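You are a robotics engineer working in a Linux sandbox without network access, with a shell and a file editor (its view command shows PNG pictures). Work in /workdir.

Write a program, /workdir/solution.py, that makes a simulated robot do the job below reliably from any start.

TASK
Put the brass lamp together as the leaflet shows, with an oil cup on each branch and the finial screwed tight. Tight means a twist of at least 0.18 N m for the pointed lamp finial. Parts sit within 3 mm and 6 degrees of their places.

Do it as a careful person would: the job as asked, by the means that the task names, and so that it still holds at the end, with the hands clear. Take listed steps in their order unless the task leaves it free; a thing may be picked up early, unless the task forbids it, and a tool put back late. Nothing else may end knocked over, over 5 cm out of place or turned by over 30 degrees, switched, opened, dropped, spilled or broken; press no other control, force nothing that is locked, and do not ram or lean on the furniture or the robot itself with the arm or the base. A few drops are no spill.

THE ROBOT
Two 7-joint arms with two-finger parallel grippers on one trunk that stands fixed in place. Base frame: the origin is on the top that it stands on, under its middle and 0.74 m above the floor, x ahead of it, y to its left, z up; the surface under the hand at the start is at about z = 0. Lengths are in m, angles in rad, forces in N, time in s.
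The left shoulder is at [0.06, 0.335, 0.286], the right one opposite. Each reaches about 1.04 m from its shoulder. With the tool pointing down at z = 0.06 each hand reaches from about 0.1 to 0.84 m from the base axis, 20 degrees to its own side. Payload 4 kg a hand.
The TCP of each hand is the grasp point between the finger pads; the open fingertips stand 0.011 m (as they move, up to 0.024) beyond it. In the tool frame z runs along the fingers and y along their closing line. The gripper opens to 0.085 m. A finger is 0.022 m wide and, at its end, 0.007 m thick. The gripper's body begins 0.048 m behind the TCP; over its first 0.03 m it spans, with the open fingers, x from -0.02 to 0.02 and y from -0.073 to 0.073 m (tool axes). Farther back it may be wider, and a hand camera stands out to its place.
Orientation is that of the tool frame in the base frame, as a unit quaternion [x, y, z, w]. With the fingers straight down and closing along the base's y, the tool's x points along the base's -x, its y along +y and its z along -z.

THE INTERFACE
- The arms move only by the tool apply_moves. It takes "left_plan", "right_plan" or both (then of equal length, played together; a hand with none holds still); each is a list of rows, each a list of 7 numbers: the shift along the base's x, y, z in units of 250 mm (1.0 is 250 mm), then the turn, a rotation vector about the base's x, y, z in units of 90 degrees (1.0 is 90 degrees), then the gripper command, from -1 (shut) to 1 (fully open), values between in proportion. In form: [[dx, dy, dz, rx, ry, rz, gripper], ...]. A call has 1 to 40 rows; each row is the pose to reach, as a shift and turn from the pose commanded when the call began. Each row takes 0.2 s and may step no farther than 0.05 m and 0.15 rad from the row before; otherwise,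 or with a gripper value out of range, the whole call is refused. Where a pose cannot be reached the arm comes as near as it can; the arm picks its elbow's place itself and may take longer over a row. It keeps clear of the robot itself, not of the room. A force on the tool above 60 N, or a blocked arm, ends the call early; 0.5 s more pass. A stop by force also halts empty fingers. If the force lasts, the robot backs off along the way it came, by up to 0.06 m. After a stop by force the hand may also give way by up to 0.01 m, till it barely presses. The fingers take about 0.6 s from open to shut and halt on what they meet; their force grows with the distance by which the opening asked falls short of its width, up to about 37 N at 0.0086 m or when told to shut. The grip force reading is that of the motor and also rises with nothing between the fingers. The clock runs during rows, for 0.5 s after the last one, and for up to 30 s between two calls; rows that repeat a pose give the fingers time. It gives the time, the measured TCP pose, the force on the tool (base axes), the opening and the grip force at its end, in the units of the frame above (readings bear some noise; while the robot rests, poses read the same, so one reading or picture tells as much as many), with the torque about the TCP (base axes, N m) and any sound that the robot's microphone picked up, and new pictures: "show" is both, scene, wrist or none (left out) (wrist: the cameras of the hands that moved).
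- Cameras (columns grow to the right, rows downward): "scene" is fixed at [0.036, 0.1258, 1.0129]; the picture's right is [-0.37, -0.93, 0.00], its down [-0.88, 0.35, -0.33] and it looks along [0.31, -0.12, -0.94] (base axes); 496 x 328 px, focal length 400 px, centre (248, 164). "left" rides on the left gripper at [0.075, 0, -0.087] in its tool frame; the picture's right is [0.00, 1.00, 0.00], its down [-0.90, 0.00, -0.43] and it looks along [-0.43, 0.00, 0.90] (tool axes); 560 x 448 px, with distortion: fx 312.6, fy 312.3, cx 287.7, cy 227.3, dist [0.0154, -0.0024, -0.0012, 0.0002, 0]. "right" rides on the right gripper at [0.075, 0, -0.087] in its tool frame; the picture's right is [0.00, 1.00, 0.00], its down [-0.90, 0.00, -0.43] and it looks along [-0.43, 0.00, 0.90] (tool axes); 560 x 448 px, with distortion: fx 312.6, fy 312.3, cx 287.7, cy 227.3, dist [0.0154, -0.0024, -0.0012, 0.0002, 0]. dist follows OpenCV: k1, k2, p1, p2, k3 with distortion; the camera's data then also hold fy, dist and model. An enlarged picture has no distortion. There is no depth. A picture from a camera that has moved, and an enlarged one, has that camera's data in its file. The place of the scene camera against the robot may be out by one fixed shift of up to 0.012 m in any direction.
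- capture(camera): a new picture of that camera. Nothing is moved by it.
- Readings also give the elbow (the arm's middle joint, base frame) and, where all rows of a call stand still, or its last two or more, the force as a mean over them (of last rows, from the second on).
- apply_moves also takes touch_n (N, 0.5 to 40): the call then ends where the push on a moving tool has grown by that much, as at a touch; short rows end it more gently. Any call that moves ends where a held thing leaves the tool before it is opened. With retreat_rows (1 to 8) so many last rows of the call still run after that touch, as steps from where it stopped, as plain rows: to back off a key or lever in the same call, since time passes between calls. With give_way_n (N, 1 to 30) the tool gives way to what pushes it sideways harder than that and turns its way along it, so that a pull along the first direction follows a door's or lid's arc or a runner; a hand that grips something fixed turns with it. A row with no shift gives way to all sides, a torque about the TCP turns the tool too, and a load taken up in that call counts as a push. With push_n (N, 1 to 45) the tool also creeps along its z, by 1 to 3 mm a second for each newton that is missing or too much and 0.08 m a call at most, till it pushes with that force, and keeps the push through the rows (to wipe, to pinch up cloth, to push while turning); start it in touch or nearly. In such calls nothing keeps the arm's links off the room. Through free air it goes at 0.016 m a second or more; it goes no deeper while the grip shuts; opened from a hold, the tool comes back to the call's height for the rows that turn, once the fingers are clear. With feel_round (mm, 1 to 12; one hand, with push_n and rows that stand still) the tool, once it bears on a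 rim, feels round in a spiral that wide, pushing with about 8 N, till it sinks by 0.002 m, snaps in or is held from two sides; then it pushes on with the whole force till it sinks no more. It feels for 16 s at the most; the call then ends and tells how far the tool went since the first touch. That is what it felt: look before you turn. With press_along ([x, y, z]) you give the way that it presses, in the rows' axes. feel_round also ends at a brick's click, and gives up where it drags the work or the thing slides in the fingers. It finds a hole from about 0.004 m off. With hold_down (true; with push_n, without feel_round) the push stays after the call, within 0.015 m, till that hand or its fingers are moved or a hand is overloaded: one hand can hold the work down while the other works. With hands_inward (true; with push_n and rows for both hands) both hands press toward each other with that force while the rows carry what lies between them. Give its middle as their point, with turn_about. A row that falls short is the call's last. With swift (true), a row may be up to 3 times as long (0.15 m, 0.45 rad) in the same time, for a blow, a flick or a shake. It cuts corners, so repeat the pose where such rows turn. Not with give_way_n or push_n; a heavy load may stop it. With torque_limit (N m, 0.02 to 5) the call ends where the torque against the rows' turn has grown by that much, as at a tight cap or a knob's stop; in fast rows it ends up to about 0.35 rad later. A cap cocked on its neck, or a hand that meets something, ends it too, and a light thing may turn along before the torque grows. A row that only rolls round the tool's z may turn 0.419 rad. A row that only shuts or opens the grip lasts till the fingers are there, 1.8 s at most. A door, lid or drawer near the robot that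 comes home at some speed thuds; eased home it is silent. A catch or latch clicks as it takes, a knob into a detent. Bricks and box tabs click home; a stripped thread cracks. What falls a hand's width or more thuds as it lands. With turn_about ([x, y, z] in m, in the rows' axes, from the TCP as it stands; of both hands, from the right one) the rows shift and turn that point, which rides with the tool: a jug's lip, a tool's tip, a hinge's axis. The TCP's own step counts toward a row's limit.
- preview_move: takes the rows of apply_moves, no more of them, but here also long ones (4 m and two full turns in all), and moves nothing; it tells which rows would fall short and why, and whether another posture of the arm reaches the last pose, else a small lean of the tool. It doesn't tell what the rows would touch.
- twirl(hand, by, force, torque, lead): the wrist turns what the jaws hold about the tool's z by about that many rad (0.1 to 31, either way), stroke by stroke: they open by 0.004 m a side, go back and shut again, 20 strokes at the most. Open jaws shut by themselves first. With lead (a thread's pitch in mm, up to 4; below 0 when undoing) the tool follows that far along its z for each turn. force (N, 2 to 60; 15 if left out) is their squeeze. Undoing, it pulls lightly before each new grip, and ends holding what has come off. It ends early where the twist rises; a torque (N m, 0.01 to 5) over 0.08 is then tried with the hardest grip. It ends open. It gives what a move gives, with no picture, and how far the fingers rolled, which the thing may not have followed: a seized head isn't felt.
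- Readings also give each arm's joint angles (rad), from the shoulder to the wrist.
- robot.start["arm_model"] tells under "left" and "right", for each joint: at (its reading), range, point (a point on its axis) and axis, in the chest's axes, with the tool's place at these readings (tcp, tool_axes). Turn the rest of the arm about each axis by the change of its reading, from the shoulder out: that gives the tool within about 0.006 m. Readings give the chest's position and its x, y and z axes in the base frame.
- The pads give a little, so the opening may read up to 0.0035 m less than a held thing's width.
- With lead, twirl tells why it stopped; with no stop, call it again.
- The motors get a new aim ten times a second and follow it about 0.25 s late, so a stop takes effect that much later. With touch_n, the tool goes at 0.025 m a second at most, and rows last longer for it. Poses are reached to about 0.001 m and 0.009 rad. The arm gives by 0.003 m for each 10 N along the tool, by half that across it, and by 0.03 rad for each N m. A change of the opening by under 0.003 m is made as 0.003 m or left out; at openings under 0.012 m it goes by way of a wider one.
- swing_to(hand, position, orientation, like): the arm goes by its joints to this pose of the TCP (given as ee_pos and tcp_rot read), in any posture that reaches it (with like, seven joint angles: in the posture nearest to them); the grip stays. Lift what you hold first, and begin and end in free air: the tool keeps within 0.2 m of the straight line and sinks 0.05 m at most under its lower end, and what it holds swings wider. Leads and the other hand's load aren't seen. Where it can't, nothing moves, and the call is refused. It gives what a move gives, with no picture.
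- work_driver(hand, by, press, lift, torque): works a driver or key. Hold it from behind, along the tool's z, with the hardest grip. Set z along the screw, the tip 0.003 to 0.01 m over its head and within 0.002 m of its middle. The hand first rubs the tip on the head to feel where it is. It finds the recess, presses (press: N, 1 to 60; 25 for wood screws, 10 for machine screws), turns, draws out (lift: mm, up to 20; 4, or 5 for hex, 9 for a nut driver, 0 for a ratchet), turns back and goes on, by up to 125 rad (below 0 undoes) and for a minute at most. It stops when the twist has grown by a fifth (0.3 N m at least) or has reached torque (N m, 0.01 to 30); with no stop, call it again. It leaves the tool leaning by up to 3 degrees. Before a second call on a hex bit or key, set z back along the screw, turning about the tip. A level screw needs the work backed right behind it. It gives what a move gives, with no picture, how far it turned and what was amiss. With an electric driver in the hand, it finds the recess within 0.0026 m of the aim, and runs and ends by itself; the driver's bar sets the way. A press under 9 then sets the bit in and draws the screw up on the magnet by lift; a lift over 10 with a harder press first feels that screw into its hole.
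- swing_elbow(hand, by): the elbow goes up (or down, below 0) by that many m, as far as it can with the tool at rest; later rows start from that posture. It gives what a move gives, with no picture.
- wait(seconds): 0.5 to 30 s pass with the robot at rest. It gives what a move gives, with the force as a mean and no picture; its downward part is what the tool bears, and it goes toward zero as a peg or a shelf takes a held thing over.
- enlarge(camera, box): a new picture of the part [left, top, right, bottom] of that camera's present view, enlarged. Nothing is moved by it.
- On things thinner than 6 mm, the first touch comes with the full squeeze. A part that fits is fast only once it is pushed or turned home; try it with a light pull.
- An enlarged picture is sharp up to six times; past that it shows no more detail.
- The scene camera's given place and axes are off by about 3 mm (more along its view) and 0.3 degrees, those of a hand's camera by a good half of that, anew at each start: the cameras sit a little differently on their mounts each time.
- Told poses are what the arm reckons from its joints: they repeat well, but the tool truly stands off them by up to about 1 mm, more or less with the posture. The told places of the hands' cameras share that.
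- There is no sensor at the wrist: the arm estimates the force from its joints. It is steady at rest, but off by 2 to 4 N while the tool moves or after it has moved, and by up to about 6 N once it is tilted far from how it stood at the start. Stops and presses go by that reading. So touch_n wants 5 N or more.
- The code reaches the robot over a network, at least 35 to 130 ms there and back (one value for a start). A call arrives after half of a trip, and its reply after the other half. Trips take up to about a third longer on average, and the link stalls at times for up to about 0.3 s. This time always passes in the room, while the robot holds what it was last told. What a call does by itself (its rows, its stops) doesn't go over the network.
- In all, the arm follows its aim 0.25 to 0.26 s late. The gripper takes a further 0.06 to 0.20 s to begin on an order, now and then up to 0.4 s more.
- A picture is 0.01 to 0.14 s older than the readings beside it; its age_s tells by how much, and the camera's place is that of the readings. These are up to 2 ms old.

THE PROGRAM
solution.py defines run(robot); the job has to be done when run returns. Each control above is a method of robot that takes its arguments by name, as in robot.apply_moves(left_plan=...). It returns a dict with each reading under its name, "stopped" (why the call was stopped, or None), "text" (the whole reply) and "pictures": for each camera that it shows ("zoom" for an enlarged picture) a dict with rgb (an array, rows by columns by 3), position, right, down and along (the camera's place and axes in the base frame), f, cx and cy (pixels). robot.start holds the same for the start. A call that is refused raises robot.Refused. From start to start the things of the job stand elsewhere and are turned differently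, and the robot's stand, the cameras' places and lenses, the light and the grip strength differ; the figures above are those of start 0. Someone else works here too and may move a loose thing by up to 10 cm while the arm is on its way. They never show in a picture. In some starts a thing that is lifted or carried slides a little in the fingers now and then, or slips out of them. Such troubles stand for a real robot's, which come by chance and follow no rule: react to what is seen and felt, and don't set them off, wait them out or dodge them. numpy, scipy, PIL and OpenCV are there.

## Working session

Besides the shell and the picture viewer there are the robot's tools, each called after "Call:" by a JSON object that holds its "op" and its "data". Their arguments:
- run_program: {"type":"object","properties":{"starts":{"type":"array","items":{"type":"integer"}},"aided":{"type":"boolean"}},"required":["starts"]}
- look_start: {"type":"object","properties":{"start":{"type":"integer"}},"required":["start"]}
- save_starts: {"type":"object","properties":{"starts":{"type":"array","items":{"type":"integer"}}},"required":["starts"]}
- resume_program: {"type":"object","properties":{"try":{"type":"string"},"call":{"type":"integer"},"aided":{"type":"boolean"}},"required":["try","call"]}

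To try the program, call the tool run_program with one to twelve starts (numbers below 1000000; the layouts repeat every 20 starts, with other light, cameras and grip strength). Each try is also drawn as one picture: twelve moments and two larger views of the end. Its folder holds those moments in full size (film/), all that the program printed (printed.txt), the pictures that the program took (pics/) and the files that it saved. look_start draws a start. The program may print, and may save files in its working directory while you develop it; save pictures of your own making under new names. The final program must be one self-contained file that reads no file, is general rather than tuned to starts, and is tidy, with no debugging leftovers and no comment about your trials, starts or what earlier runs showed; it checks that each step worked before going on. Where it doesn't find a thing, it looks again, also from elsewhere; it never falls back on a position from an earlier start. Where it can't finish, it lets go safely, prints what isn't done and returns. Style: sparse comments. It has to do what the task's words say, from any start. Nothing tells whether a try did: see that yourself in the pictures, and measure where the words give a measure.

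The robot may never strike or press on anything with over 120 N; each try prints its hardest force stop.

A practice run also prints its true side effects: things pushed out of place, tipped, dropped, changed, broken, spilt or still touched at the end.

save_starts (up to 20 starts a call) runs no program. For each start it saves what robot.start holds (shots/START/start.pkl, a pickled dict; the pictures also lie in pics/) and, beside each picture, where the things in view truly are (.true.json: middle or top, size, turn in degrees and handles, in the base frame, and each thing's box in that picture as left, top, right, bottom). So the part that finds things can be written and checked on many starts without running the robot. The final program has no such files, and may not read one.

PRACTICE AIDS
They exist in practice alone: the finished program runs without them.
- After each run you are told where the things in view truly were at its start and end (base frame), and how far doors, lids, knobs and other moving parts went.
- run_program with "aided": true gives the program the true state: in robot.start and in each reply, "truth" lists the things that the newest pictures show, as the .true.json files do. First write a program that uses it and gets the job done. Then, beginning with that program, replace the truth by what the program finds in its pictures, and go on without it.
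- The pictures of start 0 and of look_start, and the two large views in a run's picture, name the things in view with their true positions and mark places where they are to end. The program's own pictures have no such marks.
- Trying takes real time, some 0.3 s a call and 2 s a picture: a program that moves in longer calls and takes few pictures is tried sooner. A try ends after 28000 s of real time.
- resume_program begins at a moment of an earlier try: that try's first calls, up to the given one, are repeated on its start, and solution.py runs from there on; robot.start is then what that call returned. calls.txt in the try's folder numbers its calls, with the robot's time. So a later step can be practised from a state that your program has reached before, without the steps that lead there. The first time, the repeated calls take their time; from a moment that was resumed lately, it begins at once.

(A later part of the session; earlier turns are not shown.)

```bash
cd /workdir && md5sum solution.py && wc -l solution.py src/*.py && cat build.sh && ls runs | tail -20
```

```text
76cd651ae8b822d948f9c14e546802a6  solution.py
  1918 solution.py
   218 src/a_geom.py
    59 src/b_parts.py
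   232 src/c_vision.py
   275 src/d_arm.py
   206 src/e_scene.py
   220 src/f_plan.py
   233 src/g_bench.py
   506 src/h_job.py
  3867 total
#!/bin/sh
cd /workdir; cat src/*.py > dev/core.py
023_start23
023_start24
023_start26
023_start28
024_start21
024_start22
024_start25
024_start27
024_start29
024_start30
024_start33
024_start34
025_start31
025_start32
025_start35
025_start36
025_start37
025_start38
025_start39
025_start50
```

```bash
cd /workdir && cat src/h_job.py
```

```text
# ---------------------------------------------------------------- the job

DETOUR = {"stand": 1.5, "relay": 2.5, "shift": 10}   # what it costs to change the grip on a part
PLAY = {"foot": spread([1.5, 1.5, 0.7], 0.1, 1), "hub": spread([1.2, 1.2, 0.7], 0.5, 3),
        "branch": spread([1, 1, 0.7], 0.8, 2.5)}
SPAN = 0.15   # parts nearer to the lamp than this are taken first, as its branches will overhang them
SNUG, FIRM = 0.24, 0.33   # N m: the twist that the finial has to hold, and that it is given if the grip allows
SLIDES = [np.r_[x, 0, z, 0, angle, 0] * [MM, MM, MM, DEG, DEG, DEG]
          for x, z in [(0, 0), (6, 0), (-6, 0), (0, 6), (0, -5), (0, 12)] for angle in (0, 14, -14, 30, -30)]


class Job(Bench):
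    tight = checked = False

    @contextlib.contextmanager
    def retreating(self, hand, *poses):
        """After a setback the hand leaves by these poses; it opens first unless it holds a part."""
        try:
            yield
        except Setback:
            if hand not in self.held:
                self.robot.grip(hand, max(self.robot.opening[hand], self.robot.gap(hand) + 0.007))
            self.robot.move(hand, *poses, stride=0.02)
            raise

    # ------------------------------------------------------------ planning

    def plan_placing(self, space, name, tool, width, near=None):
        """How to bring the part to a seat with the tool at that pose on it; the choice is (carrier, pose on it)."""
        options = [(carrier, offset @ turned) for carrier, offset in self.free_seats(name)
                   for turned in symmetries(name)]
        poses = np.array([upright(carrier.pose @ offset) for carrier, offset in options])
        rise = ROD_TOP + 0.03 - poses[0, 2, 3] - SHAPES[name].points[:, 2].min() + 0.03 * (name == "finial")
        plan = space.choose(place_paths(poses @ tool, rise), tilt_cost(poses @ tool) + self.whim(len(poses)),
                            [openings(width)] * len(poses), near, 8, lambda i: carry(poses[i], SHAPES[name].cloud))
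        return plan and plan._replace(choice=options[plan.choice])

    def placing_costs(self, hand, name, without=None):
        space = self.space(hand, without, True)
        plans = [grasp.fits and self.plan_placing(space, name, grasp.tool, grasp.width) for grasp in grasps_for(name)]
        return np.array([plan.cost if plan else np.inf for plan in plans])

    def plan_picking(self, hand, thing, cost_of, limit):
        """The best way to take the thing, given a cost for each grasp's index, or else by any pinch.

        The choice is (grasp, whether to go in along the fingers).
        """
        options, failed = [], self.failed_on(thing)
        turns = symmetries(thing.name) if cost_of else np.eye(4)[None]
        for index, grasp in enumerate(grasps_for(thing.name) if cost_of else rough_grasps(thing)):
            tools = thing.pose @ turns @ grasp.tool
            floor = np.maximum(*(self.floor((tools @ shift(y=side * grasp.width))[:, :3, 3]) for side in (0.5, -0.5)))
            shut, wide, narrow = (gripper_height(tools, gap) - floor for gap in (grasp.width, *openings(grasp.width)))
            costs = 0.4 * squeeze(np.minimum(shut, narrow), 0.3 * MM, 3 * MM) + grasp.cost + tilt_cost(tools)
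            costs += self.whim(1) + 3 * grasp.cost * sum(abs(width - grasp.width) < MM for _, width in failed)
            for k in np.nonzero((tools[:, 2, 2] < -0.45) & (costs < limit))[0]:
                options.append((costs[k] + (cost_of(index) if cost_of else 0),
                                grasp._replace(tool=turns[k] @ grasp.tool),
                                openings(grasp.width)[int(wide[k] < 1.5 * MM):]))
        options = [option for option in options if option[0] < limit]
        best, space, own = None, self.space(hand, thing, True), thing.cloud()
        for straight in (False, True) if options else ():
            costs, grasps, widths = zip(*options)
            plan = space.choose(pick_paths(thing.pose @ np.array([grasp.tool for grasp in grasps]), straight),
                                np.add(costs, 0.1 * straight), widths, self.robot.joints(hand),
                                best.cost if best else limit, lambda _: own)
            best = plan._replace(choice=(grasps[plan.choice], straight)) if plan else best
        return best

    def plan_fetching(self, name):
        """The best way to take such a part so that it can be fitted, if need be after a change of grip."""
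        things = [thing for thing in self.loose if thing.name == name]
        misfit = next(filter(raised, things), None)
        placing = {hand: self.placing_costs(hand, name, misfit) for hand in HANDS}
        costs = {
            "direct": lambda hand, k: placing[hand][k],
            "stand": lambda hand, k: standing_cost(name, *grasps_for(name)[k][:2]),
            "relay": lambda hand, k: min((cost + placing[OTHER[hand]][j] for cost, j, _ in takers_after(name, k)),
                                         default=np.inf)}
        best, limit = None, 40
        for way, hand, thing in itertools.product([*costs, "shift"], HANDS, [misfit] if misfit else things):
            if way == "stand" and lean(thing.pose) < 20 * DEG:
                continue
            toll = DETOUR.get(way, 0) + 9 * covered(thing, self.loose) + 6 * (self.off_axis(thing) > SPAN)
            toll += 2 * sum(hand == h for h, _ in self.failed_on(thing))
            cost_of = way in costs and functools.cache(functools.partial(costs[way], hand))
            plan = toll < limit and self.plan_picking(hand, thing, cost_of, min(limit - toll, 12))
            if plan:
                best, limit = (thing, plan), plan.cost + toll
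                log("option", way, hand, limit)
        if best is None:
            self.stale, self.setbacks = True, self.setbacks + 3
            raise Setback(f"no {name} can be taken")
        return best

    def plan_meeting(self, giver):
        """Where the other hand can take the part over: the plans of both; the taker's choice is its grasp."""
        robot, taker, (thing, inside) = self.robot, OTHER[giver], self.held[giver]
        placing = self.placing_costs(taker, thing.name)
        options = takers(thing.name, inverse(inside), robot.gap(giver), 15, 1.5 * MM)
        options = sorted(((cost + placing[index], grasp) for cost, index, grasp in options), key=lambda pair: pair[0])
        angles = combinations(range(0, 360, 30), (20, 45, 70, 90), range(0, 360, 30)) * DEG
        attitudes = pointing(angles[:, 0], angles[:, 1]) @ spin(Z, angles[:, 2])
        spots = combinations((0.22, 0.33), np.arange(-0.3, 0.31, 0.1), (0.14, 0.21, 0.32))
        from_lamp = np.linalg.norm((spots - self.lamp[0].middle())[:, :2], axis=1)
        poses = np.concatenate([moved(attitudes, spot - carry(attitudes, carry(inside, thing.shape.middle)[None])[:, 0])
                                for spot in spots])
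        spaces = {hand: self.space(hand, alone=True) for hand in HANDS}
        rating = np.repeat(4 * spots[:, 2] + 10 * np.maximum(0.2 - from_lamp, 0), len(attitudes))
        rating += path_postures(giver, poses[:, None])[1].min(1) + self.whim(len(poses))
        best, limit = None, 12
        for cost, grasp in options[:12:2]:
            tools = poses @ inside @ grasp.tool
            ratings = cost + rating + path_postures(taker, tools[:, None])[1].min(1)
            ratings[tools[:, 2, 2] >= 0.1] = np.inf
            for i in np.argsort(ratings)[:150]:
                if ratings[i] + 0.5 > limit:
                    break
                if spaces[giver].hand_room(poses[i], self.bulk(giver)) < 0.035:
                    continue
                leaving = np.array([[poses[i], poses[i] @ shift(z=-0.07)]])
                give = spaces[giver].choose(leaving, 0, [[robot.gap(giver) + 0.01]])
                space = give and spaces[taker].beside(give.joints[0], carry(poses[i], self.bulk(giver, 0.007, thing)))
                take = give and space.choose(pick_paths(tools[i:i + 1], True), 0, [openings(grasp.width)])
                if take and ratings[i] + 0.3 * (give.cost + take.cost) < limit:
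                    best, limit = (give, take._replace(choice=grasp)), ratings[i] + 0.3 * (give.cost + take.cost)
        return best

    def plan_resting(self, hand, standing):
        """How to put the held part on a free spot, upright or else as it hangs; the choice is its pose there."""
        (thing, inside), space = self.held[hand], self.space(hand)
        yaws = spin(Z, np.arange(0, 360, 20) * DEG)
        attitudes = yaws if standing else yaws @ pointing(0, 0) @ inside
        points = carry(attitudes, thing.shape.points)
        bases = np.c_[(points.min(1) + points.max(1))[:, :2] / 2, points[..., 2].min(1)]
        spots = GROUND[::8, ::8].reshape(-1, 3)
        known = np.array([other.middle() for other in self.trays + self.lamp])[:, 1]
        spots = spots[(np.abs(spots[:, :2] - [0.3, known.mean()]) < [0.14, np.ptp(known) / 2 + 0.1]).all(1)]
        room = cKDTree(self.space(hand, alone=True).cloud[:, :2]).query(spots[:, :2])[0]
        floors = self.floor(spots)
        costs = squeeze(room - np.ptp(points[0, :, :2], axis=0).max() / 2, 0.012, 0.06) + 2 * (floors == 0)
        costs += np.abs(spots - [0.33, self.lamp[0].pose[1, 3], 0]) @ [10, 1, 0]
        best = np.argsort(costs)[:25]
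        poses = np.concatenate([moved(attitudes, spots[k] + floors[k] * Z - bases) for k in best])
        plan = space.choose(pick_paths(poses @ inverse(inside), False)[:, 1:],
                            np.repeat(costs[best], len(yaws)) + self.whim(len(poses)),
                            [openings(self.robot.gap(hand))] * len(poses), self.robot.joints(hand))
        return plan and plan._replace(choice=poses[plan.choice])

    # ------------------------------------------------------------ taking and holding

    def refit(self, thing, views):
        """Brings a free part's pose up to date from close views."""
        around, before = self.near(thing), thing.pose
        sigma = spread([3, 3, 1.5], 1, 4) if lean(before) < 3 * DEG and thing.name != "branch" else spread(3, 5, 5)
        pose, score = likeliest(fit(views, thing.shape, before, sigma, stages, around)
                                for stages in (NEAR, WIDE[:3] + NEAR[1:]))
        like = 1 if raised(thing) else likeness(views, thing.shape, pose, around)
        log("refit", thing.name, score, like, difference(before, pose) * [1e3, 1e3, 1e3, 57, 57, 57])
        dump("refit", views, [(thing.shape, pose, around)])
        if score < 0.5 or score * like < 0.2:
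            self.stale = True
            raise Setback(f"the {thing.name} is not where it was")
        thing.pose = pose
        if (apart(*(T @ shift(*thing.shape.middle) for T in (before, pose))) > (0.009, 12 * DEG)).any():
            raise Setback(f"the {thing.name} has moved")

    def check_hold(self, hand):
        if hand in self.held and self.robot.gap(hand) < 0.003:
            thing, _ = self.held.pop(hand)
            self.stale = True
            raise Setback(f"the {thing.name} has slipped out of the {hand} hand")

    def feel(self, hand, least=0.45):
        """Finds how the part sits in the hand; returns how far that has changed, as distance and angle."""
        self.check_hold(hand)
        thing, tool, before = self.load(hand), self.robot.tool(hand), self.held[hand][1]
        view, around = self.look(hand, thing.cloud(), at=thing), self.near(thing)
        pose, score = fit([view], thing.shape, thing.pose, spread(1.5, 4, 4), NEAR, around, drift=0)

        def evidence(result):
            return (result[1] - 0.3) * len(view.outline(thing.shape, result[0], around)[0])

        if score < 0.68:
            view = self.look(hand, thing.cloud(), 0.025, at=thing)
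            stages = [("colour", reach) for reach in (6, 4, 2.5)]
            trials = [fit([view], thing.shape, start, spread(4, 8, 8), stages, around, drift=0)
                      for start in [pose] + [nudged(tool, slide) @ before for slide in SLIDES]]
            other = max((fit([view], thing.shape, start, spread(2, 4, 4), NEAR, around, drift=0)
                         for start, _ in sorted(trials, key=evidence)[-5:]), key=evidence)
            if other[1] > score + 0.08 and evidence(other) > 1.2 * evidence((pose, score)):
                pose, score = other
        log("feel", thing.name, self.robot.gap(hand), score, difference(thing.pose, pose) * [1e3, 1e3, 1e3, 57, 57, 57])
        dump("feel", [view], [(thing.shape, pose)])
        if score < least:
            self.stale = True
            raise Setback(f"it is unclear what the {hand} hand holds")
        self.held[hand] = thing, inverse(tool) @ pose
        return apart(before, self.held[hand][1])

    def close_in(self, thing, plan, grasp, straight):
        """Looks at the part from the plan's first poses, goes in and shuts the fingers on it. Returns the path."""
        robot, hand = self.robot, plan.hand
        robot.grip(hand, plan.opening)
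        self.travel(plan)
        views = [self.look(hand, thing.cloud(), 0.012, thing)]
        robot.go(hand, plan.path[1], rest=1)
        self.refit(thing, views + [self.look(hand, thing.cloud(), 0.012, thing)])
        path = pick_paths(thing.pose @ grasp.tool, straight)
        with self.retreating(hand, path[2], path[1]):
            robot.hit(hand, path[2])
            for _ in range(2):
                if not robot.move(hand, path[-1], touch_n=7, rest=1):
                    break
            log("in", difference(path[-1], robot.tool(hand)) * [1e3, 1e3, 1e3, 57, 57, 57], robot.force(hand))
            if apart(robot.tool(hand), path[-1])[0] > 0.003:
                self.stale = self.setbacks > 0
                raise Setback(f"the fingers met something on their way to the {thing.name}")
            gap = robot.grip(hand, 0)
            log("grip", gap, grasp.width, robot.reading[hand + "_grip_force"], robot.force(hand))
            if not -0.004 < gap - grasp.width < 0.004 or gap < 0.003:
                robot.grip(hand, plan.opening)
                self.stale = True
                raise Setback(f"the fingers missed the {thing.name}")
        self.held[hand] = thing, inverse(robot.tool(hand)) @ thing.pose
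        return path

    def fetch(self, name):
        robot = self.robot
        thing, plan = self.plan_fetching(name)
        hand = plan.hand
        log("pick", name, hand, plan.cost, plan.opening, plan.choice[0][1:], plan.choice[1], (np.pi - lean(plan.path[-1])) / DEG, thing.middle(), lean(thing.pose) / DEG, plan.joints[0])
        self.park(OTHER[hand])
        self.failures.append((hand, plan.choice[0].width, thing.middle()))
        path = self.close_in(thing, plan, *plan.choice)
        self.loose.remove(thing)
        threaded = self.off_axis(thing) < 0.02
        top = moved(robot.aim[hand], (ROD_TOP + 0.02 - thing.pose[2, 3]) * Z) if threaded else path[1]
        with self.retreating(hand, top):
            robot.go(hand, moved(robot.aim[hand], 0.025 * Z), stride=0.008)
            robot.go(hand, top, stride=0.02, rest=1)
        self.feel(hand)
        self.failures.pop()

    def relay(self, give, take):
        """Passes the part from one hand to the other."""
        robot, giver, taker = self.robot, give.hand, take.hand
        log("relay", giver, give.cost, take.cost, give.path[0][:3, 3], give.path[0][:3, 2], take.path[-1][:3, 2], give.joints[0], take.joints[0])
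        self.park(taker)
        self.travel(give)
        if (self.feel(giver) > (0.003, 5 * DEG)).any():
            raise Setback("the part has slid in the fingers")
        self.close_in(self.load(giver), take, take.choice, True)
        del self.held[giver]
        robot.grip(giver, robot.gap(giver) + 0.01)
        robot.move(giver, robot.aim[giver] @ shift(z=-0.07), stride=0.015)
        self.park(giver)
        self.feel(taker)

    def can_stand(self, hand):
        thing, inside = self.held[hand]
        return np.isfinite(standing_cost(thing.name, inverse(inside), self.robot.gap(hand), 68 * DEG))

    def set_down(self, hand):
        robot, thing = self.robot, self.load(hand)
        self.park(OTHER[hand])
        plan = self.can_stand(hand) and self.plan_resting(hand, True)
        standing, plan = bool(plan), plan or self.plan_resting(hand, False)
        if plan is None:
            raise Setback(f"there is no place to put the {thing.name} down")
        log("rest", thing.name, standing, plan.cost, plan.choice[:3, 3])
        self.travel(plan)
        self.feel(hand, 0)
        final = plan.choice @ inverse(self.held[hand][1])
        with self.retreating(hand, plan.path[0]):
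            robot.go(hand, moved(final, 0.04 * Z))
            robot.move(hand, moved(final, -0.0005 * Z if standing else -0.01 * Z), touch_n=7, rest=1)
            self.check_hold(hand)
        log("rested", difference(final, robot.tool(hand)) * [1e3, 1e3, 1e3, 57, 57, 57], robot.force(hand))
        self.loose.append(self.load(hand))
        self.stale |= not standing
        self.let_go(hand, plan.opening, plan.path[0])

    def let_go(self, hand, opening, away):
        self.robot.grip(hand, opening)
        self.held.pop(hand, None)
        self.robot.move(hand, moved(self.robot.aim[hand], 0.025 * Z), stride=0.008)
        self.robot.move(hand, moved(self.robot.aim[hand], (away[2, 3] - self.robot.aim[hand][2, 3]) * Z), rest=1)

    # ------------------------------------------------------------ fitting

    def lower(self, hand, depth, force):
        """Goes straight down by that much or till it bears; after each touch it goes on from where it was guided to."""
        robot = self.robot
        bottom = robot.aim[hand][2, 3] - depth
        for _ in range(4):
            before = robot.aim[hand]
            stopped = robot.move(hand, moved(before, (bottom - before[2, 3]) * Z), touch_n=force, rest=1)
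            self.check_hold(hand)
            log("down", (robot.tool(hand)[2, 3] - bottom) * 1e3, (robot.tool(hand) - before)[:3, 3] * 1e3, robot.force(hand))
            if not stopped or robot.tool(hand)[2, 3] - bottom < 0.003 or apart(before, robot.tool(hand))[0] < 0.5 * MM:
                break

    def place(self, plan):
        robot, hand, (carrier, offset) = self.robot, plan.hand, plan.choice
        thing, planned = self.held[hand]
        log("place", thing.name, hand, plan.cost, plan.opening, (np.pi - lean(plan.path[-1])) / DEG, plan.joints[0])
        self.travel(plan)
        rise = plan.path[2][2, 3] - plan.path[-1][2, 3]
        entry = {"branch": 0.0196, "cup": 0.0095}.get(thing.name) or ROD_TOP - SEAT[thing.name] * MM
        mouth = carrier.cloud()
        mouth = mouth[np.linalg.norm(mouth - (carrier.pose @ offset)[:3, 3] - entry * Z, axis=1) < 0.055]
        whole, close = [], []
        for pose in plan.path[:2]:
            robot.go(hand, pose, rest=1)
            whole.append(self.look(hand, np.vstack([part.cloud() for part in self.lamp])))
            close.append(self.look(hand, mouth))
        self.follow_lamp(whole)
        seat = upright(self.locate(carrier, close, PLAY[carrier.name])[0] @ offset)

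        def over(height):
            return moved(seat, height * Z) @ inverse(self.held[hand][1])

        robot.go(hand, over(rise), rest=1)
        with self.retreating(hand, robot.aim[hand]):
            for attempt in range(4):
                self.feel(hand, 0.3)
                if (apart(planned, self.held[hand][1]) > (0.004, 6 * DEG)).any():
                    raise Setback(f"the {thing.name} has slid in the fingers")
                robot.go(hand, over(entry + 0.008), rest=1)
                self.feel(hand, 0.2)
                seat = upright(self.locate(carrier, close + [self.look(hand, mouth)], PLAY[carrier.name],
                                           np.array([0.004, 0.004, 0]))[0] @ offset)
                seat = moved(seat, level(DICE.normal(size=3)) * 0.6 * MM * max(attempt - 1, 0))
                robot.hit(hand, over(entry + 0.004))
                self.lower(hand, entry + 0.004 + (0 if thing.name == "cup" else 1.5 * MM), 8 + 2 * attempt)
                self.feel(hand, 0.2)
                left = self.load(hand).pose[2, 3] - seat[2, 3]
                log("held at", difference(seat, thing.pose) * [1e3, 1e3, 1e3, 57, 57, 57])
                if left < {"branch": 0.002, "finial": THREAD + 0.002}.get(thing.name, 0.004):
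                    break
                robot.move(hand, moved(robot.aim[hand], (entry + 0.008 - left) * Z), stride=0.01, rest=1)
            else:
                raise Setback(f"the {thing.name} does not go on")
        self.admit(thing)
        self.let_go(hand, plan.opening, plan.path[2])
        self.verify(hand, thing)

    def verify(self, hand, thing):
        """Looks from the hand's present height whether the part sits in its place; if not, it counts as loose."""
        robot, whole, close = self.robot, [], []
        for pose in place_paths(robot.aim[hand], 0, 0)[:2]:
            robot.move(hand, pose, rest=1)
            whole.append(self.look(hand, np.vstack([part.cloud() for part in self.lamp])))
            close.append(self.look(hand, thing.cloud()))
        self.lamp.remove(thing)
        self.follow_lamp(whole, [thing])
        thing.pose, score = self.locate(thing, close, spread([2, 2, 3], 2, 3))
        log("placed", thing.name, score, (inverse(self.seat_of(thing)) @ thing.pose)[:3, 3] * 1e3, lean(inverse(self.seat_of(thing)) @ thing.pose) / DEG)
        if score < 0.45 or not self.sits(thing):
            self.loose.append(thing)
            self.stale = score < 0.45 or thing.name == "finial"
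            raise Setback(f"the {thing.name} does not sit in its place")
        self.admit(thing)

    def tighten(self):
        """Screws down the finial, which stands on its thread."""
        robot, (finial,) = self.robot, self.fitted("finial")
        costs = [0 if grasp.fits else np.inf for grasp in grasps_for("finial")]
        plans = [self.plan_picking(hand, finial, lambda k: costs[k], 10) for hand in HANDS]
        if not any(plans):
            raise Setback("the finial cannot be reached")
        plan = min(filter(None, plans), key=lambda plan: plan.cost)
        hand = plan.hand
        self.park(OTHER[hand])
        self.close_in(finial, plan, *plan.choice)
        del self.held[hand]
        start, high = robot.aim[hand], finial.pose[2, 3] - self.seat_of(finial)[2, 3]
        rolled = []

        def twirl(by, torque):
            stopped = robot.call("twirl", hand=hand, by=by, lead=1, torque=torque)
            rolled.append(robot.reading["fingers rolled"])
            log("twirl", torque, rolled[-1], robot.reading["strokes"], stopped, robot.force(hand))
            sunk = min(sum(rolled) / (2 * np.pi) * MM, high)
            roll = heading(inverse(start) @ robot.tool(hand))
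            robot.go(hand, start @ shift(z=sunk) @ spin(Z, roll), opening=plan.opening)
            return "twist" in (stopped or "")

        with self.retreating(hand, moved(start, 0.07 * Z)):
            for _ in range(7):
                if twirl(13, SNUG):
                    twirl(1, FIRM)
                    if twirl(1, SNUG):
                        break
            else:
                raise Setback("the finial does not come tight")
        self.let_go(hand, plan.opening, moved(start, 0.06 * Z))
        finial.pose = self.seat_of(finial)
        self.verify(hand, finial)
        self.tight = finial.pose[2, 3] - self.seat_of(finial)[2, 3] < THREAD / 2
        if not self.tight:
            raise Setback("the finial is stiff but not down")

    def deliver(self, hand):
        """Fits the held part, or else changes the grip on it."""
        robot, (thing, inside) = self.robot, self.held[hand]
        self.park(OTHER[hand])
        tool = inverse(inside)
        centred = np.pi - lean(tool) < 4 * DEG and np.linalg.norm(tool[:2, 3]) < 0.0025
        plan = None
        if centred or thing.name != "finial":
            plan = self.plan_placing(self.space(hand), thing.name, tool, robot.gap(hand), robot.joints(hand))
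        if plan:
            self.place(plan)
        elif self.can_stand(hand):
            self.set_down(hand)
        else:
            plans = self.plan_meeting(hand)
            if not plans:
                self.set_down(hand)
                raise Setback(f"the {thing.name} cannot be fitted with this grip")
            self.relay(*plans)

    def advance(self):
        """Takes the next action toward the next step."""
        name, hand = next(iter(self.missing()), None), next(iter(self.held), None)
        self.check_hold(hand)
        if hand and (self.stale or self.load(hand).name != name):
            self.set_down(hand)
        elif hand:
            self.deliver(hand)
        elif self.stale:
            self.survey()
        elif any(thing.name == name for thing in self.loose):
            self.fetch(name)
        elif name:
            self.stale = True
            raise Setback(f"no {name} is to be seen")
        elif not self.tight:
            self.tighten()
        else:
            self.stale = True
            self.inspect()
            self.checked = not self.missing()

    def assemble(self):
        self.calibrate()
        reached, actions = 0, 0
        while not self.checked and self.setbacks < 24 and actions < 70:
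            try:
                self.advance()
            except Setback as setback:
                log("SETBACK", setback)
                print(f"Setback: {setback}.")
                self.setbacks += 1
            actions += 1
            if len(self.lamp) + self.tight > reached:
                reached, actions, self.setbacks = len(self.lamp) + self.tight, 0, 0

    def finish(self):
        """Puts down what is still held and takes the hands away."""
        for hand in [*self.held] * 3:
            with contextlib.suppress(Setback):
                self.check_hold(hand)
                if hand in self.held:
                    self.set_down(hand)
        for hand in HANDS:
            with contextlib.suppress(Setback):
                self.park(hand)


def raised(thing):
    """Whether the thing is too high up to lie on the table, a tray or the rack."""
    return thing.middle()[2] > 0.06


def standing_cost(name, tool, width, steepest=62 * DEG):
    """What it costs to stand the part up with the tool at that pose on it."""
    possible = name != "branch" and np.pi - lean(tool) < steepest and abs(tool[2, 1]) < 0.2
    return 1.5 * tilt_cost(tool) + squeeze(gripper_height(tool, width + 0.007), 2 * MM) if possible else np.inf


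def covered(thing, others):
    """Whether another thing lies on this one."""
    own = thing.cloud()
    tree = cKDTree(own[:, :2])
    for cloud in (other.cloud() for other in others if other is not thing):
        far, index = tree.query(cloud[:, :2], distance_upper_bound=1.5 * MM)
        if np.isfinite(far).sum() > 5 and (cloud[np.isfinite(far), 2] - own[index[np.isfinite(far)], 2]).mean() > 0.004:
            return True
    return False


def run(robot):
    job = Job(robot)
    try:
        job.assemble()
    except Exception as trouble:
        log("SETBACK", trouble)
        print(f"Stopped: {trouble}.")
    job.finish()
    undone = [f"{name} not fitted" for name in job.missing()] + ["finial not tight"] * (not job.tight)
    print("The lamp is together and the finial is tight." if job.checked else
          "Not done: " + ", ".join(undone or ["the last look at the lamp"]) + ".")
```

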